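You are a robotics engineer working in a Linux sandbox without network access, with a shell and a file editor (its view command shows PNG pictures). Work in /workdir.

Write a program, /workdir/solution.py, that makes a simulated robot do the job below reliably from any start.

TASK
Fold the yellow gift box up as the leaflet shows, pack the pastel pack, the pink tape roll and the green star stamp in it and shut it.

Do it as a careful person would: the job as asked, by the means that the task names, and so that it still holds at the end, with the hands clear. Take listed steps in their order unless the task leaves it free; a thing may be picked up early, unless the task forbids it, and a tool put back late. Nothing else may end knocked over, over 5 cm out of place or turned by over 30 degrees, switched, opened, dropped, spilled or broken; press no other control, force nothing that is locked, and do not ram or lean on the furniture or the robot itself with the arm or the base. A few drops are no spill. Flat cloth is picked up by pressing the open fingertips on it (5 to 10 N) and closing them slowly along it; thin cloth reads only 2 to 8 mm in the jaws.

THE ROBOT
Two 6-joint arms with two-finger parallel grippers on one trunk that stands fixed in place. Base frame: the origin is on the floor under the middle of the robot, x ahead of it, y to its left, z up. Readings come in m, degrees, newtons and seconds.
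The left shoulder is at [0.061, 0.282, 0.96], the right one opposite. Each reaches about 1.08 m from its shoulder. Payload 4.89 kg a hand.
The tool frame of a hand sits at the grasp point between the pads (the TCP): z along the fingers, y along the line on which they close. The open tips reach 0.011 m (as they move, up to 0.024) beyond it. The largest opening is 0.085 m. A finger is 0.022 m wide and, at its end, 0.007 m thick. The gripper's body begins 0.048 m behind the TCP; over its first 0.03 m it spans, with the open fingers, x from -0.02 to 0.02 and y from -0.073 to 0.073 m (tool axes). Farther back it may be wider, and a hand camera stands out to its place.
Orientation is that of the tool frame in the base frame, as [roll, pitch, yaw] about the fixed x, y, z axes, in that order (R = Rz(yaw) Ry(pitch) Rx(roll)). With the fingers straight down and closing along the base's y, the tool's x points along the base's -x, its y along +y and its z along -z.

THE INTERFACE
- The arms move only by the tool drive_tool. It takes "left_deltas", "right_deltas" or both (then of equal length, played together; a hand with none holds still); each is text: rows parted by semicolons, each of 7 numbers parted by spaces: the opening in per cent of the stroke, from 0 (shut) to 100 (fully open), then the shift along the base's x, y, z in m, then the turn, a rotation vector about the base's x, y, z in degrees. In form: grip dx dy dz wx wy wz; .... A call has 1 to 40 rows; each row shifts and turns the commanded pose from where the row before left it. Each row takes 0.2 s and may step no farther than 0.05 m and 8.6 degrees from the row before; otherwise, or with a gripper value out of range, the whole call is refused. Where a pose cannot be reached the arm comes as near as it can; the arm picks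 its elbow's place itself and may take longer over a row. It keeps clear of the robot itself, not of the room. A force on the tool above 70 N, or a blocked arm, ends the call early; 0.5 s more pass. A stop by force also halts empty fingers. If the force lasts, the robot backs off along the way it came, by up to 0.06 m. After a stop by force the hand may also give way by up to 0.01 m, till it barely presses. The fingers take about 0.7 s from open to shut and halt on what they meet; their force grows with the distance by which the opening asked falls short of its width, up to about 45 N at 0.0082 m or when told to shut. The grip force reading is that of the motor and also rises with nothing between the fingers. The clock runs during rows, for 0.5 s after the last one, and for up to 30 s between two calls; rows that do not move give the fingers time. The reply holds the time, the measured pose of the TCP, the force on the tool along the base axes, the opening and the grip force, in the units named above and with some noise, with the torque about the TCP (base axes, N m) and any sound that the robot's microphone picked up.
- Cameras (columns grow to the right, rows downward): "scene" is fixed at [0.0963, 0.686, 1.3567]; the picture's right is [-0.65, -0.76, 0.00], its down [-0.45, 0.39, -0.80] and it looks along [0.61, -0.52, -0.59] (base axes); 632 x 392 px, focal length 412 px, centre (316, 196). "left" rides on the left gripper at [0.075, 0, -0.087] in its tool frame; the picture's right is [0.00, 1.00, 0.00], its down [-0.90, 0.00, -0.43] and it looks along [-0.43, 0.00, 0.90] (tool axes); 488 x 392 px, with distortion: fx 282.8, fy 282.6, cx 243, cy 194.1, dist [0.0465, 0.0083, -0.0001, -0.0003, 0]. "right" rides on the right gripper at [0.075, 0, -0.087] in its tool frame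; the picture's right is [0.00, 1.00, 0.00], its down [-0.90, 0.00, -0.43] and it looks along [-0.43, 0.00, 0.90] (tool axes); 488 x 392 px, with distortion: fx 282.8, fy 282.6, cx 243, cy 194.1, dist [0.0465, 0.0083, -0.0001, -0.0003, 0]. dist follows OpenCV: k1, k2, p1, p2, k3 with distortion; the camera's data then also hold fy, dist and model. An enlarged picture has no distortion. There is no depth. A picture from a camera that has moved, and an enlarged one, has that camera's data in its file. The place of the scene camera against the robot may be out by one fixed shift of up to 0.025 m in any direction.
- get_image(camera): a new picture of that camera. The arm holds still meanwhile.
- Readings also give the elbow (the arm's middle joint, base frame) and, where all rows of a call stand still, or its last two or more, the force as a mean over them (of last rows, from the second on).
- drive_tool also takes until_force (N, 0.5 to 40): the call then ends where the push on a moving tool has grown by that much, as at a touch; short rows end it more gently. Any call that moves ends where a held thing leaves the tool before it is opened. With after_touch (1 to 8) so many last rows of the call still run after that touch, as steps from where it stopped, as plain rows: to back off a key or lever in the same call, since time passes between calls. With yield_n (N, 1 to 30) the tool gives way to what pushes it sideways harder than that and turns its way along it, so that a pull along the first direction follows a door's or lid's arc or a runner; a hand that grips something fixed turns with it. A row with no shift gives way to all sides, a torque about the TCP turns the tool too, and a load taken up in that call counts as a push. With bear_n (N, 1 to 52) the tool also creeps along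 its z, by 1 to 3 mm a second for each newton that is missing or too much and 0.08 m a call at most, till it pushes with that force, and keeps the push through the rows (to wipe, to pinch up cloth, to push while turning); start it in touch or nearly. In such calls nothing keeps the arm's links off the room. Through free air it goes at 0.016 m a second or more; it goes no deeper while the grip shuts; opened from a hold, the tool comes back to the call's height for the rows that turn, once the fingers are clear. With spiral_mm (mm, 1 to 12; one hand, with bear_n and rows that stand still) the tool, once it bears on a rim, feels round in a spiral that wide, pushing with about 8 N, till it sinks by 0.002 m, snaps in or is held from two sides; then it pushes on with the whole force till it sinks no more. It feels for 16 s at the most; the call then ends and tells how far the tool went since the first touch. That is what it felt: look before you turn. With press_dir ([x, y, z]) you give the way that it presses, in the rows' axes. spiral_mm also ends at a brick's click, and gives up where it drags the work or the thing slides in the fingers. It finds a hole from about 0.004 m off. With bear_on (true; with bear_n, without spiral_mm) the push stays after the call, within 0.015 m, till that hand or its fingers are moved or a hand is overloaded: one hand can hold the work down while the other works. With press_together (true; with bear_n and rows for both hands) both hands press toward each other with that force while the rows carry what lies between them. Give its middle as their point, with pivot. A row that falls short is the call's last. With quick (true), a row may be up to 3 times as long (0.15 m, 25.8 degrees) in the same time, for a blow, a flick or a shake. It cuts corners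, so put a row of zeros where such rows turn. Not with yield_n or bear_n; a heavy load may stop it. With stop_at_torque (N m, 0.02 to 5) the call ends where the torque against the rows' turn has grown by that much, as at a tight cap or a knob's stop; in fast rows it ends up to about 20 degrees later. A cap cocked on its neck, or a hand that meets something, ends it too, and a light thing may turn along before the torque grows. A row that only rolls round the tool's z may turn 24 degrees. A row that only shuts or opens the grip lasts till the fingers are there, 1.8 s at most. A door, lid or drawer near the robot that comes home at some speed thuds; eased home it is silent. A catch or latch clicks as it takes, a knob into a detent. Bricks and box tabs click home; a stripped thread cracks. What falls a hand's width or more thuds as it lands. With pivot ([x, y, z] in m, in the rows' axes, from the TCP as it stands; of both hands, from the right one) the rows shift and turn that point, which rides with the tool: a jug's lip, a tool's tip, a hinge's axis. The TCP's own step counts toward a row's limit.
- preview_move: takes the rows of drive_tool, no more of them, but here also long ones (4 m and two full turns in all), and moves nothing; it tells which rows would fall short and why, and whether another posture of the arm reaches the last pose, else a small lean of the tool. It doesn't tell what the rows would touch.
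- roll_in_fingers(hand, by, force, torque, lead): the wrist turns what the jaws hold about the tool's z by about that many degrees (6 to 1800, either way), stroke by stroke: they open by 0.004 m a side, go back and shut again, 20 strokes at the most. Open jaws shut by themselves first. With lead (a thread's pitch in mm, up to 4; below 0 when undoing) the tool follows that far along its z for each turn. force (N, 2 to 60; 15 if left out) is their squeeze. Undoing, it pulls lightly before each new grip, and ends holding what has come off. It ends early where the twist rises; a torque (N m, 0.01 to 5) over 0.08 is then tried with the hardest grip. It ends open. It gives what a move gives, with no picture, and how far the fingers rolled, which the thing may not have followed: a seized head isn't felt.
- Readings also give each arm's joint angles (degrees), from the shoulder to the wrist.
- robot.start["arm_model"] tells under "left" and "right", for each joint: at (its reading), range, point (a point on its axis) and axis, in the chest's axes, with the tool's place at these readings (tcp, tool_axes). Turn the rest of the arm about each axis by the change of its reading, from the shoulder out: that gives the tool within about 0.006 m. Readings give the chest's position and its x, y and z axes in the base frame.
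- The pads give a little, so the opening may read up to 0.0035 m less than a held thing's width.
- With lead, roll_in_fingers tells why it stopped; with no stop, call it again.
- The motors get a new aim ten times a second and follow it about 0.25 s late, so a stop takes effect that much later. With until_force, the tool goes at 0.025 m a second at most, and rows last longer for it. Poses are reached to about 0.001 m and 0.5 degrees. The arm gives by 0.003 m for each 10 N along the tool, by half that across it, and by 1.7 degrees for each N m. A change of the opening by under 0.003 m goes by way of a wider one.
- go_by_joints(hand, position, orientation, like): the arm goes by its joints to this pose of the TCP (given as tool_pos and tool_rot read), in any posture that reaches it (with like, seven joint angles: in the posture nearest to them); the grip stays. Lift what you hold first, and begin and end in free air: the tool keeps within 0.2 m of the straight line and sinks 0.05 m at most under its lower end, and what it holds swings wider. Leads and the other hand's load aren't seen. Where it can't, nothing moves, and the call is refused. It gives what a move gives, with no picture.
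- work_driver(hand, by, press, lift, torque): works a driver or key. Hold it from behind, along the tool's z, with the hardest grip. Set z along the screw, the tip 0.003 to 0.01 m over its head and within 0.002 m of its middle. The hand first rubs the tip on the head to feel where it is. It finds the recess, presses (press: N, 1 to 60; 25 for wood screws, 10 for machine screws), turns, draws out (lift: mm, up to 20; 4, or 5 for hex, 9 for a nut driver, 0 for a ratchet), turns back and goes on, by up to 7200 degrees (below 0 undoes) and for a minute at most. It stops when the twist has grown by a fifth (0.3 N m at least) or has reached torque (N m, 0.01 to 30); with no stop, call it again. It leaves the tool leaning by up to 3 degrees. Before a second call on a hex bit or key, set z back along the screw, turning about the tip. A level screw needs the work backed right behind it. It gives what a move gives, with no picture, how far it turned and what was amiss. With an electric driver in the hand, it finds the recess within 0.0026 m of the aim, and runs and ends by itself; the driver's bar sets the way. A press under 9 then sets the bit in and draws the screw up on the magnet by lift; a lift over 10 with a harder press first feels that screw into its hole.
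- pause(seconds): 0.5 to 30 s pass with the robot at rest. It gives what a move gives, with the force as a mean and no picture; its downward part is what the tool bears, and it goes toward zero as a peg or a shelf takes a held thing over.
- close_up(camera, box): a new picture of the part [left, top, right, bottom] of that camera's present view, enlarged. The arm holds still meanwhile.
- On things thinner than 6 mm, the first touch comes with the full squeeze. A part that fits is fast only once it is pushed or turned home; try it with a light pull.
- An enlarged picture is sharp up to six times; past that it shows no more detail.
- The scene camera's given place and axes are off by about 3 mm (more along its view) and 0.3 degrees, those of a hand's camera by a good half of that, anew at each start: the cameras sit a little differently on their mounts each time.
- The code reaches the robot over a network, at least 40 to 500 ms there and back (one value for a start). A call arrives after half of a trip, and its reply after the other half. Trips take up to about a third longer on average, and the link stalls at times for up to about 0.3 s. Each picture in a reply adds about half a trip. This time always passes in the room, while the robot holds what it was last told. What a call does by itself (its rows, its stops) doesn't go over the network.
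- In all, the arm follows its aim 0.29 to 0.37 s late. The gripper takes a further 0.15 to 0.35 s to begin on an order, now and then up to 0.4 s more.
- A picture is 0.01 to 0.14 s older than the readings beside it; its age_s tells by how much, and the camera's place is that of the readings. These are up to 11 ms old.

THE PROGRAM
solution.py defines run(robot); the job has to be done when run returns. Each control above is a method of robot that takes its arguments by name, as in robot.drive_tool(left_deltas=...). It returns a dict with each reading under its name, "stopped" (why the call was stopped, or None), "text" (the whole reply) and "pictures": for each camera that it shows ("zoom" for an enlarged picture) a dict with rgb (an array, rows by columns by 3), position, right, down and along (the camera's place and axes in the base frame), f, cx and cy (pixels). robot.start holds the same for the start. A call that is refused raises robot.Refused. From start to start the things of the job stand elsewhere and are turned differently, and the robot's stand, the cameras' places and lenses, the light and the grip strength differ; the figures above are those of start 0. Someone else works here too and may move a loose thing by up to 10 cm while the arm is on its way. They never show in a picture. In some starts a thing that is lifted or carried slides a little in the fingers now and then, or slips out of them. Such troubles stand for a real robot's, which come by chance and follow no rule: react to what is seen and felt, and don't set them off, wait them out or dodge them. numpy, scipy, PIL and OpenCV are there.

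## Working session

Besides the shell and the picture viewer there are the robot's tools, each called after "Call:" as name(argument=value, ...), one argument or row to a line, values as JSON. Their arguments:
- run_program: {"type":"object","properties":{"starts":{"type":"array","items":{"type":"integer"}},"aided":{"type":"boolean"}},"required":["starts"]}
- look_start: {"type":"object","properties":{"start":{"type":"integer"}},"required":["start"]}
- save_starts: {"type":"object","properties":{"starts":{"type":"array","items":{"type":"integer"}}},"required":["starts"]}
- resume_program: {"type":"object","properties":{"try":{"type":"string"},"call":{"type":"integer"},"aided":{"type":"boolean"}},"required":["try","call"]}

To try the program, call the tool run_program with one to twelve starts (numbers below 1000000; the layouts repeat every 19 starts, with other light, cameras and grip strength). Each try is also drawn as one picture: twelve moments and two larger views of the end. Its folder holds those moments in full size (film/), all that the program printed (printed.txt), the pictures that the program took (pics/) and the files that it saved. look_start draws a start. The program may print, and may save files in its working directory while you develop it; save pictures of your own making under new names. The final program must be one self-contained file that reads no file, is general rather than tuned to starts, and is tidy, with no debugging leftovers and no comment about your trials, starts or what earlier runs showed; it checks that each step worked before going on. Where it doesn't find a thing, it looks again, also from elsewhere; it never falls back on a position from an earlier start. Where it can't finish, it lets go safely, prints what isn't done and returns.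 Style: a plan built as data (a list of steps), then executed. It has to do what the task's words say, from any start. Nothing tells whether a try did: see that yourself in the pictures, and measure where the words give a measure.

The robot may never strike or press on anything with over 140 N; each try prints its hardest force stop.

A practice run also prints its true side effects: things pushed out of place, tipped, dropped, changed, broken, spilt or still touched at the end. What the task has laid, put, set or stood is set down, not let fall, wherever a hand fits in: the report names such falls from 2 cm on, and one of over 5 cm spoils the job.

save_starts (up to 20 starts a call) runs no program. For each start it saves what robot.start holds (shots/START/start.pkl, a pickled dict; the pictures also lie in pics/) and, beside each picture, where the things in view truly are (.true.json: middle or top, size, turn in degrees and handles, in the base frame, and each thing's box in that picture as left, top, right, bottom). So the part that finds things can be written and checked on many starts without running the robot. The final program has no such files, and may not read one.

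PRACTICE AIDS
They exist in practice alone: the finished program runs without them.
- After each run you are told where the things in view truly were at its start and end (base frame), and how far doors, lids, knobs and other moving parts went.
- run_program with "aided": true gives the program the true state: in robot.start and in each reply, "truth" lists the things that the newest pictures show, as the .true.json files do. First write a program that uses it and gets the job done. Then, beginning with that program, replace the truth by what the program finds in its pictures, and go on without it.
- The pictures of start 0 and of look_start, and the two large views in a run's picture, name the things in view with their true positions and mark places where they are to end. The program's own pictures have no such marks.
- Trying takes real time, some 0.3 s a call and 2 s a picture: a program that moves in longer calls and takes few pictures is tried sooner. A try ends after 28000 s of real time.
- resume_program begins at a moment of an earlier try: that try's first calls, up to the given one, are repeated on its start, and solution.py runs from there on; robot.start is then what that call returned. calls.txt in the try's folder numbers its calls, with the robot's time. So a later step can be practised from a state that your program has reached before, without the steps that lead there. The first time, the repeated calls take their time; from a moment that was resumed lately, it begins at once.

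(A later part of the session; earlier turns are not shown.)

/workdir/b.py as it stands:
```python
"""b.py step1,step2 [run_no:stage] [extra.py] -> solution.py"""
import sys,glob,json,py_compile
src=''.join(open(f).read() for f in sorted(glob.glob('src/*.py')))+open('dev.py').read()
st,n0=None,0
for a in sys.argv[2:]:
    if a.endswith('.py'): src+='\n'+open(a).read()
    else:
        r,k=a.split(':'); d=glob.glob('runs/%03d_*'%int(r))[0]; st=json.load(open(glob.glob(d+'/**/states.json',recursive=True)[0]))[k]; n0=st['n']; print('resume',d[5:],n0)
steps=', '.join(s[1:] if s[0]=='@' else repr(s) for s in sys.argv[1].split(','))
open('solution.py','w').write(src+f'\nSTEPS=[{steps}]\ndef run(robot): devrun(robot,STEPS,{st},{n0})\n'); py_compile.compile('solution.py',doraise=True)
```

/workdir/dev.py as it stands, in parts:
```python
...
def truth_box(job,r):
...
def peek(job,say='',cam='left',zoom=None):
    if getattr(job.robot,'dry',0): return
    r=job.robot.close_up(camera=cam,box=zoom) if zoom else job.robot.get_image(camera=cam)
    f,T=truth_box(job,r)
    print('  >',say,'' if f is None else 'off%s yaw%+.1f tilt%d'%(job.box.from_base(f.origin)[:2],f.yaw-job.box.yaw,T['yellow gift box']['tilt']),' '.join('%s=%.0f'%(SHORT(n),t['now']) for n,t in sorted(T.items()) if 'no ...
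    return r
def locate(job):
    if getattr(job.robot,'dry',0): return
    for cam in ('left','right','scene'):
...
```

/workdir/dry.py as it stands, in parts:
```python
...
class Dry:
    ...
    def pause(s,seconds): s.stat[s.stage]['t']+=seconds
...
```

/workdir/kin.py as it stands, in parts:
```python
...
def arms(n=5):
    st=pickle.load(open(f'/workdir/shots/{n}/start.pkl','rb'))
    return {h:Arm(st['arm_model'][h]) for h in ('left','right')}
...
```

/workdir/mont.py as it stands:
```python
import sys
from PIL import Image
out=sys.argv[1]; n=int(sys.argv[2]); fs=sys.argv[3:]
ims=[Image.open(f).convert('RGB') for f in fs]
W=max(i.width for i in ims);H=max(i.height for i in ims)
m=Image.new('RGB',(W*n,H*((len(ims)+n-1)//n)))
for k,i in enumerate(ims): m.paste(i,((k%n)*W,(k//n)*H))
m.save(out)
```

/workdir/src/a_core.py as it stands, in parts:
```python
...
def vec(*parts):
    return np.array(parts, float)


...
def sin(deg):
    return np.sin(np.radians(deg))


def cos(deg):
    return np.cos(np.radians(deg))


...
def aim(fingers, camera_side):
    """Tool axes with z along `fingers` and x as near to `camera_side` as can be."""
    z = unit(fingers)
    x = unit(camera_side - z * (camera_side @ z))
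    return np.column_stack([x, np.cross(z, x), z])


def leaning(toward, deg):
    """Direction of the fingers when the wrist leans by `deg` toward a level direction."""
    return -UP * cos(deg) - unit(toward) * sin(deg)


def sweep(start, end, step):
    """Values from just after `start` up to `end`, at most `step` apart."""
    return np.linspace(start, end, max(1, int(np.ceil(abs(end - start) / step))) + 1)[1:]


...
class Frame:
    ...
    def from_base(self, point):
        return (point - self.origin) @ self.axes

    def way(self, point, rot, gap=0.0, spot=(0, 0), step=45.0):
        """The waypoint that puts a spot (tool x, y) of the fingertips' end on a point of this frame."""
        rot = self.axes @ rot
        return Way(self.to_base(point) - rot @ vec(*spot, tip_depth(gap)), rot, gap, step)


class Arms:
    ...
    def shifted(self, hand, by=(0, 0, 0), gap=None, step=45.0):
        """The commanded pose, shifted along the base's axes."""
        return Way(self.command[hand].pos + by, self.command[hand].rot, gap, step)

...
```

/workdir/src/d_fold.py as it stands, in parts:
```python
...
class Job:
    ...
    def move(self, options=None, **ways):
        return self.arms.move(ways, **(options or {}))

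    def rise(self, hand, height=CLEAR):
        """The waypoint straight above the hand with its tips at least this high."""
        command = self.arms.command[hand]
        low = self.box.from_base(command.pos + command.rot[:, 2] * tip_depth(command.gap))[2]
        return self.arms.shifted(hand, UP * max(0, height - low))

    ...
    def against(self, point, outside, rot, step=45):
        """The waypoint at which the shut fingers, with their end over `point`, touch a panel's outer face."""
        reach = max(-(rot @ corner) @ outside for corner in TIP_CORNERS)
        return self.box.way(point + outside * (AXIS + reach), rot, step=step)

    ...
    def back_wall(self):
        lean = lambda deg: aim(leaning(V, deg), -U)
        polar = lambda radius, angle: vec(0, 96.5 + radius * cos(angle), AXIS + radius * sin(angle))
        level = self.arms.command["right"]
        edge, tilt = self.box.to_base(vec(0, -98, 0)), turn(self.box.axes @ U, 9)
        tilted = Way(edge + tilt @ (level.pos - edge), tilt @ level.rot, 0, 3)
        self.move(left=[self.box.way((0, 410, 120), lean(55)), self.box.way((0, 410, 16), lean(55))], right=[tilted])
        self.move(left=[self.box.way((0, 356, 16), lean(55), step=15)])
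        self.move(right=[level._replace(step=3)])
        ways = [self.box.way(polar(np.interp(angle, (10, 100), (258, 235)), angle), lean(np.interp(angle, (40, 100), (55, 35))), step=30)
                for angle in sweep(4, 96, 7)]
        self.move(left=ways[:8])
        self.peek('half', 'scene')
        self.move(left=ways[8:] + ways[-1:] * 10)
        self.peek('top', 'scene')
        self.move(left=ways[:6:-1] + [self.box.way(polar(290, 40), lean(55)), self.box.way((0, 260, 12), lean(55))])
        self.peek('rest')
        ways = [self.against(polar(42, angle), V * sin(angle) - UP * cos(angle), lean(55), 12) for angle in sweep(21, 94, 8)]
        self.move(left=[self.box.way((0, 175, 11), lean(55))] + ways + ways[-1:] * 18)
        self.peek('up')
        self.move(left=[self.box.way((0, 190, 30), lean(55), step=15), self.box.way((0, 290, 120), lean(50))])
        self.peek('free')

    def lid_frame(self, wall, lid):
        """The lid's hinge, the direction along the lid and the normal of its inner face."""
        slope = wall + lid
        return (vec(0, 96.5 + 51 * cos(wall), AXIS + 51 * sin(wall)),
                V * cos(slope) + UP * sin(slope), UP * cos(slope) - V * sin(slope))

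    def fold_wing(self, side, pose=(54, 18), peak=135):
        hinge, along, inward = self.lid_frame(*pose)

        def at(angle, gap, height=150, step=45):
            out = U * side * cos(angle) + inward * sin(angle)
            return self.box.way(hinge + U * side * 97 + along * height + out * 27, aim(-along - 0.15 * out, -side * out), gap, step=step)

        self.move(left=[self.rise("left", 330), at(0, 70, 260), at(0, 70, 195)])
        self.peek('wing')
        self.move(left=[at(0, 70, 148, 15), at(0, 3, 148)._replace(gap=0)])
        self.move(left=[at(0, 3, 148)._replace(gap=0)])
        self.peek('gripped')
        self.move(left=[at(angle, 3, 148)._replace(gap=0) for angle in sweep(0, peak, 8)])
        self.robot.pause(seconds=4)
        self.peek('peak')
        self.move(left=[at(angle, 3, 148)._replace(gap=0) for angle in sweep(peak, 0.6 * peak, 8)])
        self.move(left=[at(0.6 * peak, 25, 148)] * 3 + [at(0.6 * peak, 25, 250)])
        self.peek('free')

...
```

Call:
resume_program(
  try="027_start5",
  call=91,
  aided=true,
)

```text
start 5: the program ran to its end; ended at 315 s after 35 calls; force stops 0; side effects: gift box front is still touched; gift box inner is still touched; picture: runs/028_start5/film.png
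truly, at the start (base frame, m): yellow gift box middle [0.68, 0.185, 0.741], turned 0.0 degrees; pastel pack middle [0.695, -0.135, 0.754], turned 87.0 degrees; yellow gift box inside top [0.68, 0.187, 0.743], turned 0.0 degrees; pink tape roll middle [0.787, -0.13, 0.754], turned 81.0 degrees; green star stamp middle [0.843, -0.177, 0.755], turned 69.0 degrees; yellow gift box left side middle [0.553, 0.186, 0.741], turned to 0.0 degrees (shut 90.0, open 0.0); yellow gift box left back ear middle [0.553, 0.307, 0.741], turned to 0.0 degrees (shut 90.0, open 0.0); yellow gift box back wall middle [0.68, 0.308, 0.741], turned to -0.0 degrees (shut 90.0, open 0.0); wooden board middle [0.759, -0.145, 0.745], turned 81.0 degrees; yellow gift box left front ear middle [0.553, 0.063, 0.741], turned to -0.0 degrees (shut 90.0, open 0.0); yellow gift box front wall middle [0.68, 0.063, 0.741], turned to -0.0 degrees (shut 90.0, open 0.0); yellow gift box left lid wing middle [0.563, 0.428, 0.741], turned to 0.0 degrees (shut 90.0, open 0.0); yellow gift box lid middle [0.68, 0.425, 0.741], turned to 0.0 degrees (shut 90.0, open 0.0); yellow gift box right side middle [0.807, 0.185, 0.741], turned to 0.0 degrees (shut 90.0, open 0.0); yellow gift box right back ear middle [0.807, 0.307, 0.741], turned to 0.0 degrees (shut 90.0, open 0.0); yellow gift box wall top middle [0.68, 0.034, 0.741], turned to -0.0 degrees (shut 90.0, open 0.0)
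truly, at the end (base frame, m): yellow gift box middle [0.636, 0.227, 0.742], turned 0.0 degrees; pastel pack middle [0.695, -0.135, 0.754], turned 87.0 degrees; yellow gift box inside top [0.636, 0.229, 0.743], turned 0.0 degrees; pink tape roll middle [0.787, -0.13, 0.754], turned 81.0 degrees; green star stamp middle [0.843, -0.177, 0.755], turned 69.0 degrees; yellow gift box wall top middle [0.635, 0.134, 0.794], turned to 87.2 degrees (shut 90.0, open 0.0); yellow gift box inner wall middle [0.635, 0.137, 0.769], turned to 93.3 degrees (shut 90.0, open 0.0); yellow gift box front wall middle [0.635, 0.13, 0.768], turned to 89.5 degrees (shut 90.0, open 0.0); yellow gift box left front ear middle [0.563, 0.134, 0.768], turned to 89.6 degrees (shut 90.0, open 0.0); yellow gift box right front ear middle [0.708, 0.133, 0.768], turned to 89.6 degrees (shut 90.0, open 0.0); yellow gift box left side middle [0.534, 0.228, 0.768], turned to 89.6 degrees (shut 90.0, open 0.0); yellow gift box right side middle [0.738, 0.227, 0.768], turned to 89.6 degrees (shut 90.0, open 0.0); yellow gift box left back ear middle [0.563, 0.324, 0.767], turned to 84.0 degrees (shut 90.0, open 0.0); yellow gift box right back ear middle [0.71, 0.323, 0.767], turned to 84.3 degrees (shut 90.0, open 0.0); yellow gift box back wall middle [0.637, 0.349, 0.742], turned to 1.8 degrees (shut 90.0, open 0.0); yellow gift box right lid wing middle [0.755, 0.469, 0.746], turned to 0.1 degrees (shut 90.0, open 0.0)
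truly, parts that move: yellow gift box left side turns from 90 (shut) to 0 (open) degrees: 0 at the start, 0 to 90 on the way, 89.6 at the end; yellow gift box left back ear turns from 90 (shut) to 0 (open) degrees: 0 at the start, 0 to 84.1 on the way, 84 at the end; yellow gift box back wall turns from 90 (shut) to 0 (open) degrees: -0 at the start, -0 to 1.8 on the way, 1.8 at the end; yellow gift box left front ear turns from 90 (shut) to 0 (open) degrees: -0 at the start, -0 to 90.1 on the way, 89.6 at the end; yellow gift box front wall turns from 90 (shut) to 0 (open) degrees: -0 at the start, -0 to 90.5 on the way, 89.5 at the end; yellow gift box left lid wing turns from 90 (shut) to 0 (open) degrees: 0 at the start, 0 to 0.1 on the way, 0.1 at the end; yellow gift box lid turns from 90 (shut) to 0 (open) degrees: 0 at the start, -2.2 to 16 on the way, 0.2 at the end; yellow gift box right side turns from 90 (shut) to 0 (open) degrees: 0 at the start, 0 to 90 on the way, 89.6 at the end
== back_wall #91 rt0
  > half off[0.3 0.5] yaw+0.3 tilt1 fw=90 iw=93 lfe=90 ls=90 l=16 lff=2 rfe=90 rs=90 wt=87
  > top off[0.3 0.5] yaw+0.3 tilt0 l=13
  > rest off[0.3 0.5] yaw+0.3 tilt0 l=-2 lff=0
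  > up off[0.3 0.5] yaw-0.2 tilt0 lbe=84 l=0 rbe=84
  > free off[0.3 0.5] yaw+0.3 tilt0 
== wings #104 rt57
  > wing off[0.3 0.5] yaw-0.2 tilt0 
  > gripped off[0.3 0.5] yaw-0.2 tilt0 
  > peak off[0.3 0.5] yaw-0.2 tilt0 bw=2
  > free off[0.3 0.5] yaw-0.2 tilt0 
  > wing off[0.3 0.5] yaw-0.2 tilt0 
  > gripped off[0.3 0.5] yaw-0.2 tilt0 
  > peak off[0.3 0.5] yaw-0.2 tilt0 
  > free off[0.3 0.5] yaw-0.2 tilt0
```

View /workdir/runs/028_start5/film.png

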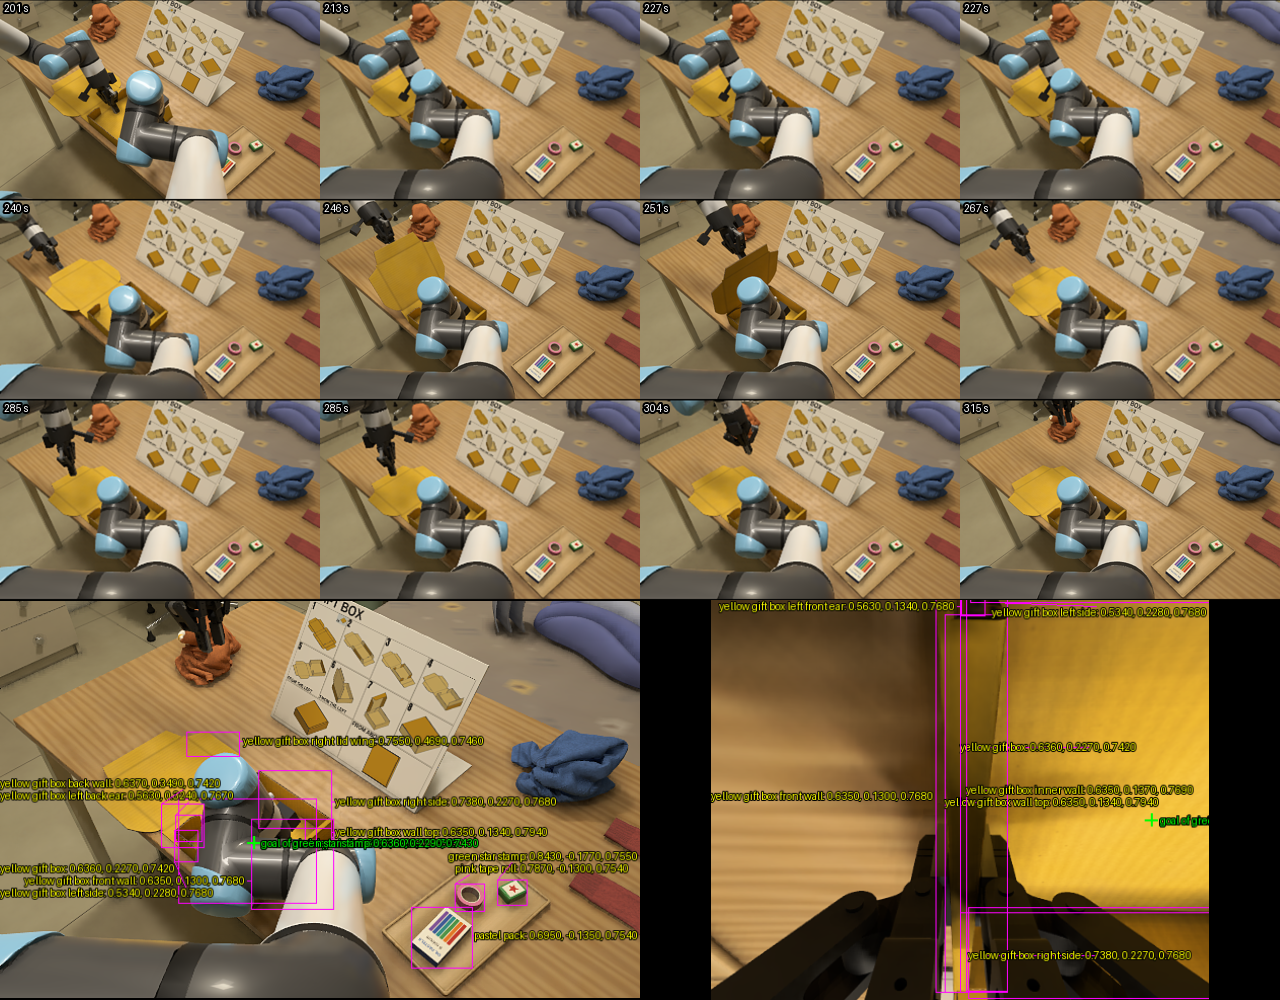

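```bash
cd /workdir && ls runs/028_start5/pics/*.png | head -12 | tr '\n' ' '; python3 mont.py tmp/m.png 2 $(ls runs/028_start5/pics/*.png | sed -n 4,7p)
```

```text
runs/028_start5/pics/127_scene.png runs/028_start5/pics/129_scene.png runs/028_start5/pics/131_left.png runs/028_start5/pics/133_left.png runs/028_start5/pics/136_left.png runs/028_start5/pics/138_left.png runs/028_start5/pics/141_left.png runs/028_start5/pics/145_left.png runs/028_start5/pics/148_left.png runs/028_start5/pics/150_left.png runs/028_start5/pics/153_left.png runs/028_start5/pics/157_left.png 
```

View /workdir/tmp/m.png

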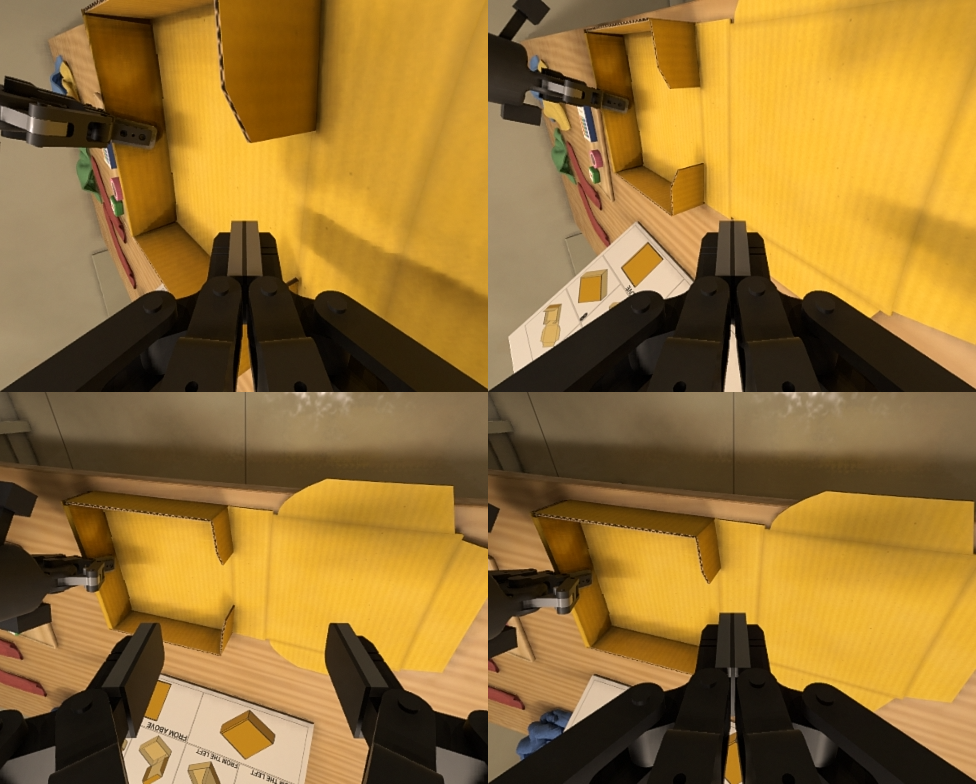

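```bash
cd /workdir && python3 - <<'E'
s=open('src/d_fold.py').read()
a=s.index("        ways = [self.box.way(polar(np.interp"); b=s.index('    def lid_frame')
s=s[:a]+'''        ways = [self.box.way(polar(np.interp(angle, (10, 100), (258, 240)), angle), lean(np.interp(angle, (40, 100), (55, 35))), step=30)
                for angle in sweep(4, 104, 7)]
        self.move(left=ways + ways[-1:] * 20)
        self.peek('top', 'scene')
        self.move(left=ways[:8:-1] + [self.box.way(polar(310, 68), lean(40), step=15)])
        self.peek('rest')

'''+s[b:]
s=s.replace("pose=(54, 18)","pose=(50, 5)")
open('src/d_fold.py','w').write(s)
s=open('dev.py').read()
s=s.replace("""    f,T=truth_box(job,r)
    print('  >',say""","""    f,T=truth_box(job,r)
    L=T.get('yellow gift box lid')
    if L and 'yellow gift box back wall' not in T:
        p=(f or job.box).from_base(np.array(L['pivot'])*1e3); T['yellow gift box back wall']=dict(now=np.degrees(np.arctan2(p[2]-1.35,p[1]-96.5)))
    print('  >',say""")
open('dev.py','w').write(s)
E
python3 b.py back_wall,wings 27:back_wall
```

```text
resume 027_start5 91
```

Call:
resume_program(
  try="027_start5",
  call=91,
  aided=true,
)

```text
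start 5: the program ran to its end; ended at 303 s after 29 calls; force stops 0; side effects: gift box front is still touched; gift box inner is still touched; picture: runs/029_start5/film.png
truly, at the start (base frame, m): yellow gift box middle [0.68, 0.185, 0.741], turned 0.0 degrees; pastel pack middle [0.695, -0.135, 0.754], turned 87.0 degrees; yellow gift box inside top [0.68, 0.187, 0.743], turned 0.0 degrees; pink tape roll middle [0.787, -0.13, 0.754], turned 81.0 degrees; green star stamp middle [0.843, -0.177, 0.755], turned 69.0 degrees; yellow gift box left side middle [0.553, 0.186, 0.741], turned to 0.0 degrees (shut 90.0, open 0.0); yellow gift box left back ear middle [0.553, 0.307, 0.741], turned to 0.0 degrees (shut 90.0, open 0.0); yellow gift box back wall middle [0.68, 0.308, 0.741], turned to -0.0 degrees (shut 90.0, open 0.0); wooden board middle [0.759, -0.145, 0.745], turned 81.0 degrees; yellow gift box left front ear middle [0.553, 0.063, 0.741], turned to -0.0 degrees (shut 90.0, open 0.0); yellow gift box front wall middle [0.68, 0.063, 0.741], turned to -0.0 degrees (shut 90.0, open 0.0); yellow gift box left lid wing middle [0.563, 0.428, 0.741], turned to 0.0 degrees (shut 90.0, open 0.0); yellow gift box lid middle [0.68, 0.425, 0.741], turned to 0.0 degrees (shut 90.0, open 0.0); yellow gift box right side middle [0.807, 0.185, 0.741], turned to 0.0 degrees (shut 90.0, open 0.0); yellow gift box right back ear middle [0.807, 0.307, 0.741], turned to 0.0 degrees (shut 90.0, open 0.0); yellow gift box wall top middle [0.68, 0.034, 0.741], turned to -0.0 degrees (shut 90.0, open 0.0)
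truly, at the end (base frame, m): yellow gift box middle [0.636, 0.228, 0.742], turned 0.0 degrees; pastel pack middle [0.695, -0.135, 0.754], turned 87.0 degrees; yellow gift box inside top [0.636, 0.229, 0.743], turned 0.0 degrees; pink tape roll middle [0.787, -0.13, 0.754], turned 81.0 degrees; green star stamp middle [0.843, -0.177, 0.755], turned 69.0 degrees; yellow gift box wall top middle [0.635, 0.134, 0.793], turned to 87.2 degrees (shut 90.0, open 0.0); yellow gift box inner wall middle [0.635, 0.137, 0.768], turned to 93.4 degrees (shut 90.0, open 0.0); yellow gift box front wall middle [0.635, 0.131, 0.768], turned to 89.5 degrees (shut 90.0, open 0.0); yellow gift box left front ear middle [0.563, 0.135, 0.768], turned to 89.6 degrees (shut 90.0, open 0.0); yellow gift box right front ear middle [0.708, 0.134, 0.768], turned to 89.6 degrees (shut 90.0, open 0.0); yellow gift box left side middle [0.534, 0.228, 0.768], turned to 89.6 degrees (shut 90.0, open 0.0); yellow gift box right side middle [0.738, 0.227, 0.768], turned to 89.7 degrees (shut 90.0, open 0.0); yellow gift box lid flap middle [0.638, 0.531, 0.891], turned to 1.4 degrees (shut 90.0, open 0.0); yellow gift box left back ear middle [0.563, 0.324, 0.767], turned to 84.8 degrees (shut 90.0, open 0.0); yellow gift box right lid wing middle [0.754, 0.443, 0.826], turned to 0.1 degrees (shut 90.0, open 0.0); yellow gift box right back ear middle [0.71, 0.323, 0.767], turned to 84.9 degrees (shut 90.0, open 0.0)
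truly, parts that move: yellow gift box left side turns from 90 (shut) to 0 (open) degrees: 0 at the start, 0 to 90 on the way, 89.6 at the end; yellow gift box left back ear turns from 90 (shut) to 0 (open) degrees: 0 at the start, 0 to 84.8 on the way, 84.8 at the end; yellow gift box back wall turns from 90 (shut) to 0 (open) degrees: -0 at the start, -2.7 to 90.5 on the way, 32.5 at the end; yellow gift box left front ear turns from 90 (shut) to 0 (open) degrees: -0 at the start, -0 to 89.6 on the way, 89.6 at the end; yellow gift box front wall turns from 90 (shut) to 0 (open) degrees: -0 at the start, -0 to 89.9 on the way, 89.5 at the end; yellow gift box left lid wing turns from 90 (shut) to 0 (open) degrees: 0 at the start, 0 to 0 on the way, 0 at the end; yellow gift box lid turns from 90 (shut) to 0 (open) degrees: 0 at the start, -1.5 to 18 on the way, 4.2 at the end; yellow gift box right side turns from 90 (shut) to 0 (open) degrees: 0 at the start, 0 to 90 on the way, 89.7 at the end
== back_wall #91 rt0
  > top off[0.3 0.5] yaw+0.0 tilt0 bw=90 fw=90 iw=93 lfe=90 ls=90 l=18 lff=2 rs=90 wt=87
  > rest off[0.3 0.5] yaw-0.2 tilt0 bw=32 lbe=85 l=4 rbe=85
== wings #98 rt33
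  > wing off[0.3 0.5] yaw+0.3 tilt0 
  > gripped off[0.3 1.5] yaw-0.2 tilt0 
  > peak off[0.3 0.5] yaw+0.3 tilt0 
  > free off[0.3 1.5] yaw-0.2 tilt0 
  > wing off[0.3 0.5] yaw+0.3 tilt0 rfe=90
  > gripped off[0.3 1.5] yaw+0.3 tilt0 
  > peak off[0.3 0.5] yaw+0.3 tilt0 
  > free off[0.3 1.5] yaw+0.3 tilt0
```

```bash
cd /workdir && sed -i 's/pose=(50, 5)/pose=(33, 4)/; s/self.rise("left", 330), at(0, 70, 260), at(0, 70, 195)/self.rise("left", 270), at(0, 85, 260), at(0, 85, 195)/; s/at(0, 70, 148, 15)/at(0, 85, 148, 15)/' src/d_fold.py && python3 b.py wings 29:wings
```

```text
resume 029_start5 98
```

Call:
resume_program(
  try="029_start5",
  call=98,
  aided=true,
)

```text
start 5: the program ran to its end; ended at 303 s after 22 calls; force stops 0; side effects: gift box front is still touched; gift box inner is still touched; picture: runs/030_start5/film.png
truly, at the start (base frame, m): yellow gift box middle [0.68, 0.185, 0.741], turned 0.0 degrees; pastel pack middle [0.695, -0.135, 0.754], turned 87.0 degrees; yellow gift box inside top [0.68, 0.187, 0.743], turned 0.0 degrees; pink tape roll middle [0.787, -0.13, 0.754], turned 81.0 degrees; green star stamp middle [0.843, -0.177, 0.755], turned 69.0 degrees; yellow gift box left side middle [0.553, 0.186, 0.741], turned to 0.0 degrees (shut 90.0, open 0.0); yellow gift box left back ear middle [0.553, 0.307, 0.741], turned to 0.0 degrees (shut 90.0, open 0.0); yellow gift box back wall middle [0.68, 0.308, 0.741], turned to -0.0 degrees (shut 90.0, open 0.0); wooden board middle [0.759, -0.145, 0.745], turned 81.0 degrees; yellow gift box left front ear middle [0.553, 0.063, 0.741], turned to -0.0 degrees (shut 90.0, open 0.0); yellow gift box front wall middle [0.68, 0.063, 0.741], turned to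 -0.0 degrees (shut 90.0, open 0.0); yellow gift box left lid wing middle [0.563, 0.428, 0.741], turned to 0.0 degrees (shut 90.0, open 0.0); yellow gift box lid middle [0.68, 0.425, 0.741], turned to 0.0 degrees (shut 90.0, open 0.0); yellow gift box right side middle [0.807, 0.185, 0.741], turned to 0.0 degrees (shut 90.0, open 0.0); yellow gift box right back ear middle [0.807, 0.307, 0.741], turned to 0.0 degrees (shut 90.0, open 0.0); yellow gift box wall top middle [0.68, 0.034, 0.741], turned to -0.0 degrees (shut 90.0, open 0.0)
truly, at the end (base frame, m): yellow gift box middle [0.636, 0.227, 0.742], turned 0.0 degrees; pastel pack middle [0.695, -0.135, 0.754], turned 87.0 degrees; yellow gift box inside top [0.636, 0.229, 0.743], turned 0.0 degrees; pink tape roll middle [0.787, -0.13, 0.754], turned 81.0 degrees; green star stamp middle [0.843, -0.177, 0.755], turned 69.0 degrees; yellow gift box wall top middle [0.635, 0.134, 0.794], turned to 87.1 degrees (shut 90.0, open 0.0); yellow gift box inner wall middle [0.635, 0.137, 0.769], turned to 93.4 degrees (shut 90.0, open 0.0); yellow gift box front wall middle [0.635, 0.13, 0.768], turned to 89.5 degrees (shut 90.0, open 0.0); yellow gift box left front ear middle [0.563, 0.134, 0.768], turned to 89.6 degrees (shut 90.0, open 0.0); yellow gift box right front ear middle [0.708, 0.133, 0.768], turned to 89.6 degrees (shut 90.0, open 0.0); yellow gift box lid flap middle [0.638, 0.533, 0.887], turned to -11.4 degrees (shut 90.0, open 0.0); yellow gift box left side middle [0.534, 0.228, 0.768], turned to 89.6 degrees (shut 90.0, open 0.0); yellow gift box right side middle [0.738, 0.227, 0.768], turned to 89.6 degrees (shut 90.0, open 0.0); yellow gift box right lid wing middle [0.739, 0.431, 0.842],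 turned to 76.9 degrees (shut 90.0, open 0.0); yellow gift box left back ear middle [0.563, 0.323, 0.767], turned to 85.0 degrees (shut 90.0, open 0.0); yellow gift box right back ear middle [0.71, 0.322, 0.767], turned to 85.1 degrees (shut 90.0, open 0.0)
truly, parts that move: yellow gift box left side turns from 90 (shut) to 0 (open) degrees: 0 at the start, 0 to 90 on the way, 89.6 at the end; yellow gift box left back ear turns from 90 (shut) to 0 (open) degrees: 0 at the start, 0 to 85.1 on the way, 85 at the end; yellow gift box back wall turns from 90 (shut) to 0 (open) degrees: -0 at the start, -2.7 to 90.5 on the way, 33.1 at the end; yellow gift box left front ear turns from 90 (shut) to 0 (open) degrees: -0 at the start, -0 to 89.6 on the way, 89.6 at the end; yellow gift box front wall turns from 90 (shut) to 0 (open) degrees: -0 at the start, -0 to 89.9 on the way, 89.5 at the end; yellow gift box left lid wing turns from 90 (shut) to 0 (open) degrees: 0 at the start, 0 to 132.3 on the way, 76.8 at the end; yellow gift box lid turns from 90 (shut) to 0 (open) degrees: 0 at the start, -1.5 to 18 on the way, 2.7 at the end; yellow gift box right side turns from 90 (shut) to 0 (open) degrees: 0 at the start, 0 to 90 on the way, 89.6 at the end
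== wings #98 rt0
  > wing off[0.3 0.5] yaw+0.3 tilt0 bw=32 fw=90 iw=93 lbe=85 lfe=90 ls=90 l=4 rbe=85 rs=90 wt=87
  > gripped off[0.3 1.5] yaw-0.2 tilt0 
#104 t268 l[-77.6 246.2 132.5] F[-2. 2.2 1.1] e[0.3 0.2 -0.8] w3.8
  > peak off[0.3 0.5] yaw+0.3 tilt1 bw=35 llw=132 l=3 lff=-24
  > free off[0.3 1.5] yaw+0.3 tilt0 llw=77 lff=-11 rfe=90
  > wing off[0.3 0.5] yaw+0.3 tilt0 
  > gripped off[0.3 0.5] yaw+0.3 tilt0 
  > peak off[1.3 0.5] yaw-0.7 tilt1 bw=33 lff=-24 rlw=133
  > free off[0.3 0.5] yaw+0.3 tilt0 lff=-11 rlw=77
```

```bash
cd /workdir
cat >> src/d_fold.py <<'E'

    def tuck_flap(self, peak=135):
        def at(angle, gap, depth=14, step=45):
            hinge, along, inward = self.lid_frame(np.interp(angle, (40, 135), (33, 16)), 3)
            out = along * cos(angle) + inward * sin(angle)
            return self.box.way(hinge + along * 182.7 + out * depth, aim(-out, -U), gap, step=step)

        self.move(left=[at(0, 85, 90), at(0, 85, 60)])
        self.move(left=[at(0, 85, 12, 15), at(0, 3, 12)._replace(gap=0)])
        self.move(left=[at(0, 3, 12)._replace(gap=0)])
        self.peek('gripped')
        self.move(left=[at(angle, 3, 12)._replace(gap=0) for angle in sweep(0, peak, 8)])
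        self.robot.pause(seconds=4)
        self.peek('peak')
        self.move(left=[at(angle, 3, 12)._replace(gap=0) for angle in sweep(peak, 0.6 * peak, 8)])
        self.move(left=[at(0.6 * peak, 25, 12)] * 3 + [at(0.6 * peak, 25, 90)])
        self.peek('free')

    def on_wall_top(self, lean, z, step=45, aside=0):
        return self.box.way(vec(0, -97.5 + aside, 53.7 + z), aim(leaning(-V, lean), -V), step=step)

    def hold_top(self):
        self.move(right=[self.arms.shifted("right", gap=30)] * 3 + [self.rise("right", 90)])
        self.move(right=[self.on_wall_top(30, 40), self.on_wall_top(30, 40), self.on_wall_top(30, 8), self.on_wall_top(30, -9, 3, -1)] + [self.on_wall_top(30, -9, 3, -1)] * 2)
        self.peek('held', 'right')

    def on_lid(self, wall, lid, reach=140, lean=None, step=25, off=0):
        hinge, along, inward = self.lid_frame(wall, lid)
        lean = np.interp(wall + lid, (60, 110, 170), (55, 40, 25))
        return self.against(hinge + along * reach - inward * off, -inward, aim(leaning(V, lean), -U), step)

    def lower_lid(self):
        self.move(left=[self.on_lid(33, 3, 260, off=-60, step=45), self.on_lid(33, 3, 240, off=30, step=45), self.on_lid(33, 3, 160, off=30)])
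        self.move(left=[self.on_lid(wall, np.interp(wall, (33, 92), (3, 16)), np.interp(wall, (50, 92), (160, 130))) for wall in sweep(33, 92, 7)])
        self.peek('up', 'right')
        for lid in (35, 50, 60, 69):
            self.move(left=[self.on_lid(92, lid, 130, step=12)])
            self.peek('lid %d' % lid, 'right')

    def tuck(self):
        self.move(right=[self.on_wall_top(lean, -9, 3, -1) for lean in (24, 18, 12, 6, 0)])
        self.peek('upright', 'right')
        for lid in (75, 80, 85):
            self.move(left=[self.on_lid(92, lid, 130, step=5)])
            self.peek('lid %d' % lid, 'right')

    def press_shut(self):
        self.move(left=[self.on_lid(92, 92, 130, step=4)] * 12)
        self.peek('pressed', 'right')
        self.move(right=[self.rise("right")], left=[self.rise("left")])
        self.peek('free')
        self.robot.pause(seconds=5)
        self.peek('free')
E
python3 b.py tuck_flap,hold_top,lower_lid,tuck,press_shut 30:END
```

```text
resume 030_start5 120
```

Call:
resume_program(
  try="030_start5",
  call=120,
  aided=true,
)

```text
start 5: the program ran to its end; ended at 350 s after 21 calls; force stops 1, the hardest at 82 N; side effects: gift box roll is still touched; gift box lid is still touched; picture: runs/031_start5/film.png
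truly, at the start (base frame, m): yellow gift box middle [0.68, 0.185, 0.741], turned 0.0 degrees; pastel pack middle [0.695, -0.135, 0.754], turned 87.0 degrees; yellow gift box inside top [0.68, 0.187, 0.743], turned 0.0 degrees; pink tape roll middle [0.787, -0.13, 0.754], turned 81.0 degrees; green star stamp middle [0.843, -0.177, 0.755], turned 69.0 degrees; yellow gift box left side middle [0.553, 0.186, 0.741], turned to 0.0 degrees (shut 90.0, open 0.0); yellow gift box left back ear middle [0.553, 0.307, 0.741], turned to 0.0 degrees (shut 90.0, open 0.0); yellow gift box back wall middle [0.68, 0.308, 0.741], turned to -0.0 degrees (shut 90.0, open 0.0); wooden board middle [0.759, -0.145, 0.745], turned 81.0 degrees; yellow gift box left front ear middle [0.553, 0.063, 0.741], turned to -0.0 degrees (shut 90.0, open 0.0); yellow gift box front wall middle [0.68, 0.063, 0.741], turned to -0.0 degrees (shut 90.0, open 0.0); yellow gift box left lid wing middle [0.563, 0.428, 0.741], turned to 0.0 degrees (shut 90.0, open 0.0); yellow gift box lid middle [0.68, 0.425, 0.741], turned to 0.0 degrees (shut 90.0, open 0.0); yellow gift box right side middle [0.807, 0.185, 0.741], turned to 0.0 degrees (shut 90.0, open 0.0); yellow gift box right back ear middle [0.807, 0.307, 0.741], turned to 0.0 degrees (shut 90.0, open 0.0); yellow gift box wall top middle [0.68, 0.034, 0.741], turned to -0.0 degrees (shut 90.0, open 0.0)
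truly, at the end (base frame, m): yellow gift box middle [0.641, 0.215, 0.741], turned -1.0 degrees; yellow gift box inside top [0.641, 0.217, 0.743], turned -1.0 degrees; green star stamp middle [0.843, -0.177, 0.755], turned 69.0 degrees; yellow gift box wall top middle [0.639, 0.122, 0.793], turned to 82.0 degrees (shut 90.0, open 0.0); yellow gift box front wall middle [0.638, 0.119, 0.767], turned to 90.1 degrees (shut 90.0, open 0.0); yellow gift box inner wall middle [0.639, 0.126, 0.768], turned to 97.1 degrees (shut 90.0, open 0.0); yellow gift box lid middle [0.642, 0.258, 0.862], turned to 46.1 degrees (shut 90.0, open 0.0); yellow gift box lid flap middle [0.64, 0.18, 0.921], turned to 78.5 degrees (shut 90.0, open 0.0); yellow gift box left lid wing middle [0.539, 0.243, 0.852], turned to 74.8 degrees (shut 90.0, open 0.0); yellow gift box right lid wing middle [0.744, 0.238, 0.852], turned to 74.7 degrees (shut 90.0, open 0.0); yellow gift box left side middle [0.539, 0.218, 0.767], turned to 88.9 degrees (shut 90.0, open 0.0); yellow gift box right side middle [0.743, 0.213, 0.767], turned to 88.9 degrees (shut 90.0, open 0.0); yellow gift box back wall middle [0.643, 0.315, 0.767], turned to 84.4 degrees (shut 90.0, open 0.0); yellow gift box left back ear middle [0.57, 0.311, 0.768], turned to 89.2 degrees (shut 90.0, open 0.0); yellow gift box right back ear middle [0.717, 0.307, 0.768], turned to 89.2 degrees (shut 90.0, open 0.0); wooden board middle [0.759, -0.145, 0.745], turned 81.0 degrees
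truly, parts that move: yellow gift box left side turns from 90 (shut) to 0 (open) degrees: 0 at the start, 0 to 89.6 on the way, 88.9 at the end; yellow gift box left back ear turns from 90 (shut) to 0 (open) degrees: 0 at the start, 0 to 89.2 on the way, 89.2 at the end; yellow gift box back wall turns from 90 (shut) to 0 (open) degrees: -0 at the start, -0 to 84.4 on the way, 84.4 at the end; yellow gift box left front ear turns from 90 (shut) to 0 (open) degrees: -0 at the start, -0 to 89.6 on the way, 89.6 at the end; yellow gift box front wall turns from 90 (shut) to 0 (open) degrees: -0 at the start, -0 to 90.5 on the way, 90.1 at the end; yellow gift box left lid wing turns from 90 (shut) to 0 (open) degrees: 0 at the start, 0 to 132.3 on the way, 74.8 at the end; yellow gift box lid turns from 90 (shut) to 0 (open) degrees: 0 at the start, 0 to 47.6 on the way, 46.1 at the end; yellow gift box right side turns from 90 (shut) to 0 (open) degrees: 0 at the start, 0 to 89.7 on the way, 88.9 at the end
== tuck_flap #120 rt0
  > gripped off[0.3 0.5] yaw+0.3 tilt0 bw=32 fw=90 iw=93 lfe=90 llw=77 ls=90 l=4 rfe=90 rlw=77 rs=90 wt=87
#125 t316 l[0.6 308.3 80.8] F[-0.2 3.8 2.3] e[0.5 0.7 0.6] w3.4
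  > peak off[ 0.3 -0.5] yaw-0.2 tilt0 bw=15 lff=135
#128 t324 l[1. 299. 122.2] F[-0.5 3.5 1.5] e[1. 0.2 -0.2] w2.7
  > free off[0.3 0.5] yaw+0.3 tilt0 bw=22 lbe=84 lff=78
== hold_top #130 rt39
#132 t334 r[-1.4 -97.5 52.7] F[-1.7 0.3 13.6] e[-1.5 0.8 7.8] w0.2
  > held off[0.3 0.5] yaw-0.2 tilt0 rbe=84
== lower_lid #133 rt50
#134 t339 l[1.4 300.3 89.5] F[-1.7 11.1 5.9] e[1.4 5.5 2.1] w0.0
#135 t344 l[0. 59.5 175.8] F[0.5 1.9 0.2] e[0.1 0.5 -1.6] w0.0
  > up off[ 1.3 -4.5] yaw+0.0 tilt0 bw=69 lbe=88 l=44 rbe=88
  > lid 35 off[ 1.3 -4.5] yaw+0.0 tilt0 bw=81 l=47
#139 t348 l[2.8 8.3 153.4] F[-3. 37. 45.] e[2.6 14.7 19.5] w0.0
  > lid 50 off[ 3.3 -8.5] yaw-0.9 tilt0 bw=83 llw=75 rlw=75
#141 t350 l[4.8 7. 153.3] F[2.1 2.9 3.9] e[4.7 26.9 38.3] w0.0 stops so far: 1, the hardest at 82 N stopped in row 2 (left hand): the force on the tool passed its limit at 82 N (the readings are from after the stop); the commanded pose is now the measured one
TROUBLE stopped in row 2 (left hand): the force on the tool passed its limit at 82 N (the readings are from after the stop); the commanded pose is now the measured one
```

```bash
cd /workdir
python3 - <<'E'
s=open('src/d_fold.py').read()
s=s.replace("pose=(33, 4), peak=135","pose=(33, 4), peak=152").replace("out * 27, aim(-along - 0.15 * out, -side * out)","out * (33 + 0.4 * (height - 146)), aim(-along - 0.4 * out, -side * out)").replace(", 148",", 146")
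s=s.replace("self.on_wall_top(30, -9, 3, -1)] + [self.on_wall_top(30, -9, 3, -1)] * 2","self.on_wall_top(30, -14, 3, -1)] + [self.on_wall_top(30, -14, 3, -1)] * 2").replace("self.on_wall_top(lean, -9, 3, -1)","self.on_wall_top(lean, -14, 3, -1)")
s=s.replace("""self.lid_frame(np.interp(angle, (40, 135), (33, 16)), 3)
            out""","""self.lid_frame(wall or np.interp(angle, (40, 135), (33, 18)), 3)
            out""").replace("def at(angle, gap, depth=14, step=45):","def at(angle, gap, depth=14, step=45, wall=None):")
s=s.replace("""        self.move(left=[at(angle, 3, 12)._replace(gap=0) for angle in sweep(peak, 0.6 * peak, 8)])
        self.move(left=[at(0.6 * peak, 25, 12)] * 3 + [at(0.6 * peak, 25, 90)])""","""        self.move(left=[at(angle, 3, 12, wall=np.interp(angle, (0.6 * peak, peak), (36, 18)))._replace(gap=0) for angle in sweep(peak, 0.6 * peak, 8)])
        self.move(left=[at(0.6 * peak, 25, 12, wall=36)] * 3 + [at(0.6 * peak, 25, 90, wall=36)])""")
a=s.index('    def lower_lid'); b=s.index('    def tuck(self)')
s=s[:a]+'''    def lower_lid(self):
        behind = lambda v, z, step=45: self.box.way((0, v, z), aim(leaning(V, 55), -U), step=step)
        self.move(left=[behind(380, 220), behind(380, 28), behind(290, 28, 25)])
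        self.move(left=[self.on_lid(wall, np.interp(wall, (20, 92), (0, 10)), np.interp(wall, (20, 92), (152, 172))) for wall in sweep(13, 92, 7)])
        self.peek('up', 'right')
        self.move(left=[self.on_lid(92, 10, 65)])
        self.peek('low', 'right')
        for lids in ((20, 30), (40, 50), (60,), (69,)):
            self.move(left=[self.on_lid(92, lid, np.interp(lid, (10, 30, 50, 69), (65, 70, 90, 125)), step=10) for lid in lids])
            self.peek('lid %d' % lids[-1], 'right')

'''+s[b:]
open('src/d_fold.py','w').write(s)
E
python3 b.py near_side,draw_near,far_side,back_ears,front_ears,front_wall,crease_top,roll_over,press_tabs,grip_front,back_wall,wings,tuck_flap,hold_top,lower_lid,tuck,press_shut && python3 dry.py | tail -8;  python3 b.py wings,tuck_flap,hold_top,lower_lid,tuck,press_shut 29:wings
```

```text
grip_front      69/42    69/43    69/74    69/54    69/69    69/54    69/52    69/68    69/35    70/69    69/82   (8, 11) w2 60 t 4
back_wall      104/42   105/43   104/74   104/52   104/66   104/56   105/54   104/65   104/36   104/66   104/80   (10, 5) w2 47 t 19
wings          255/2  ! 258/2  ! 259/2  ! 259/2  ! 192/2  ! 223/2  ! 218/2  ! 188/2  ! 245/2  ! 192/2  ! 176/2  ! (12, 5) w2 33 t 43 ('left', [-39.0, 112.0, 2.0, -66.0, 56.0, -124.0])
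tuck_flap      130/2  ! 133/2  ! 169/2  ! 157/2  !  70/61 ! 109/2  ! 103/2  !  70/60 ! 119/2  !  70/61 !  70/75 ! (5, 5) w2 14 t 21 ('left', [-12.0, 4.0, 163.0, -66.0, 119.0, -13.0])
hold_top       287/47   290/49   280/78   309/58   137/73   238/58   234/56   135/71   274/41   137/73   137/85   (4, 5) w2 62 t 8
lower_lid       71/32 !  75/32 ! 146/58 !  81/32 !  64/64   110/54 ! 117/54 !  64/63    99/76 !  64/64    64/78   (8, 7) w2 0 t 21 ('left', [-167.0, -95.0, 52.0, -59.0, 115.0, 175.0])
tuck            16/21 !  16/24 !  32/64 !   7/39 ! -22/57    29/42 !  29/39 ! -23/55   150/2  ! -22/57   -22/72   (8, 7) w2 54 t 8 ('left', [-165.0, -95.0, 56.0, -59.0, 112.0, 175.0])
press_shut     -31/10 ! -32/15 !  24/61 ! -31/34 ! -23/53    22/37 !  22/34 ! -23/52   146/2  ! -22/54   -23/69   (2, 5) w2 56 t 11 ('left', [-165.0, -95.0, 49.0, -60.0, 113.0, 175.0])
resume 029_start5 98
```

Call:
resume_program(
  try="029_start5",
  call=98,
  aided=true,
)

```text
start 5: the program ran to its end; ended at 283 s after 12 calls; force stops 0; side effects: gift box front is still touched; gift box inner is still touched; picture: runs/032_start5/film.png
truly, at the start (base frame, m): yellow gift box middle [0.68, 0.185, 0.741], turned 0.0 degrees; pastel pack middle [0.695, -0.135, 0.754], turned 87.0 degrees; yellow gift box inside top [0.68, 0.187, 0.743], turned 0.0 degrees; pink tape roll middle [0.787, -0.13, 0.754], turned 81.0 degrees; green star stamp middle [0.843, -0.177, 0.755], turned 69.0 degrees; yellow gift box left side middle [0.553, 0.186, 0.741], turned to 0.0 degrees (shut 90.0, open 0.0); yellow gift box left back ear middle [0.553, 0.307, 0.741], turned to 0.0 degrees (shut 90.0, open 0.0); yellow gift box back wall middle [0.68, 0.308, 0.741], turned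 to -0.0 degrees (shut 90.0, open 0.0); wooden board middle [0.759, -0.145, 0.745], turned 81.0 degrees; yellow gift box left front ear middle [0.553, 0.063, 0.741], turned to -0.0 degrees (shut 90.0, open 0.0); yellow gift box front wall middle [0.68, 0.063, 0.741], turned to -0.0 degrees (shut 90.0, open 0.0); yellow gift box left lid wing middle [0.563, 0.428, 0.741], turned to 0.0 degrees (shut 90.0, open 0.0); yellow gift box lid middle [0.68, 0.425, 0.741], turned to 0.0 degrees (shut 90.0, open 0.0); yellow gift box right side middle [0.807, 0.185, 0.741], turned to 0.0 degrees (shut 90.0, open 0.0); yellow gift box right back ear middle [0.807, 0.307, 0.741], turned to 0.0 degrees (shut 90.0, open 0.0); yellow gift box wall top middle [0.68, 0.034, 0.741], turned to -0.0 degrees (shut 90.0, open 0.0)
truly, at the end (base frame, m): yellow gift box middle [0.636, 0.227, 0.742], turned 0.0 degrees; pastel pack middle [0.695, -0.135, 0.754], turned 87.0 degrees; yellow gift box inside top [0.636, 0.229, 0.744], turned 0.0 degrees; pink tape roll middle [0.787, -0.13, 0.754], turned 81.0 degrees; green star stamp middle [0.843, -0.177, 0.755], turned 69.0 degrees; yellow gift box wall top middle [0.636, 0.134, 0.794], turned to 87.2 degrees (shut 90.0, open 0.0); yellow gift box inner wall middle [0.636, 0.137, 0.769], turned to 93.4 degrees (shut 90.0, open 0.0); yellow gift box front wall middle [0.636, 0.131, 0.768], turned to 89.6 degrees (shut 90.0, open 0.0); yellow gift box left front ear middle [0.563, 0.134, 0.769], turned to 89.6 degrees (shut 90.0, open 0.0); yellow gift box left side middle [0.535, 0.228, 0.769], turned to 89.6 degrees (shut 90.0, open 0.0); yellow gift box right side middle [0.738, 0.227, 0.767], turned to 89.7 degrees (shut 90.0, open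 0.0); yellow gift box lid flap middle [0.64, 0.532, 0.889], turned to -10.6 degrees (shut 90.0, open 0.0); yellow gift box right lid wing middle [0.755, 0.442, 0.826], turned to 0.1 degrees (shut 90.0, open 0.0); yellow gift box left back ear middle [0.564, 0.324, 0.769], turned to 84.9 degrees (shut 90.0, open 0.0); yellow gift box right back ear middle [0.71, 0.322, 0.767], turned to 85.0 degrees (shut 90.0, open 0.0); yellow gift box back wall middle [0.637, 0.345, 0.757], turned to 33.4 degrees (shut 90.0, open 0.0)
truly, parts that move: yellow gift box left side turns from 90 (shut) to 0 (open) degrees: 0 at the start, 0 to 89.6 on the way, 89.6 at the end; yellow gift box left back ear turns from 90 (shut) to 0 (open) degrees: 0 at the start, 0 to 84.9 on the way, 84.9 at the end; yellow gift box back wall turns from 90 (shut) to 0 (open) degrees: -0 at the start, -0 to 33.4 on the way, 33.4 at the end; yellow gift box left front ear turns from 90 (shut) to 0 (open) degrees: -0 at the start, -0 to 89.6 on the way, 89.6 at the end; yellow gift box front wall turns from 90 (shut) to 0 (open) degrees: -0 at the start, -0 to 89.9 on the way, 89.6 at the end; yellow gift box left lid wing turns from 90 (shut) to 0 (open) degrees: 0 at the start, 0 to 144.8 on the way, 84.7 at the end; yellow gift box lid turns from 90 (shut) to 0 (open) degrees: 0 at the start, 0 to 4.3 on the way, 3.3 at the end; yellow gift box right side turns from 90 (shut) to 0 (open) degrees: 0 at the start, 0 to 89.7 on the way, 89.7 at the end
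== wings #98 rt0
  > wing off[0.3 0.5] yaw+0.3 tilt0 bw=32 fw=90 iw=93 lbe=85 lfe=90 ls=90 l=4 rbe=85 rs=90 wt=87
  > gripped off[0.3 0.5] yaw+0.3 tilt0 
#104 t268 l[-66.7 247.8 129. ] F[-3.5 3.9 1.4] e[1.3 1. -0.1] w5.1
  > peak off[ 1.3 -0.5] yaw+0.3 tilt1 bw=35 llw=145 l=1 lff=-24
  > free off[0.3 0.5] yaw-0.2 tilt1 bw=33 llw=85 lff=-11
#110 t283 l[145.8 340.8 195.4] F[-0.3 0.9 0.3] e[-4.5 45.9 49.2] w85.0 left hand out of reach, approached as far as the arm can: row 12 (row 12: joint 3 at its end (1 is at the shoulder); short by 0.01 m and 3.0 degrees)
TROUBLE a hand fell short of its pose
```

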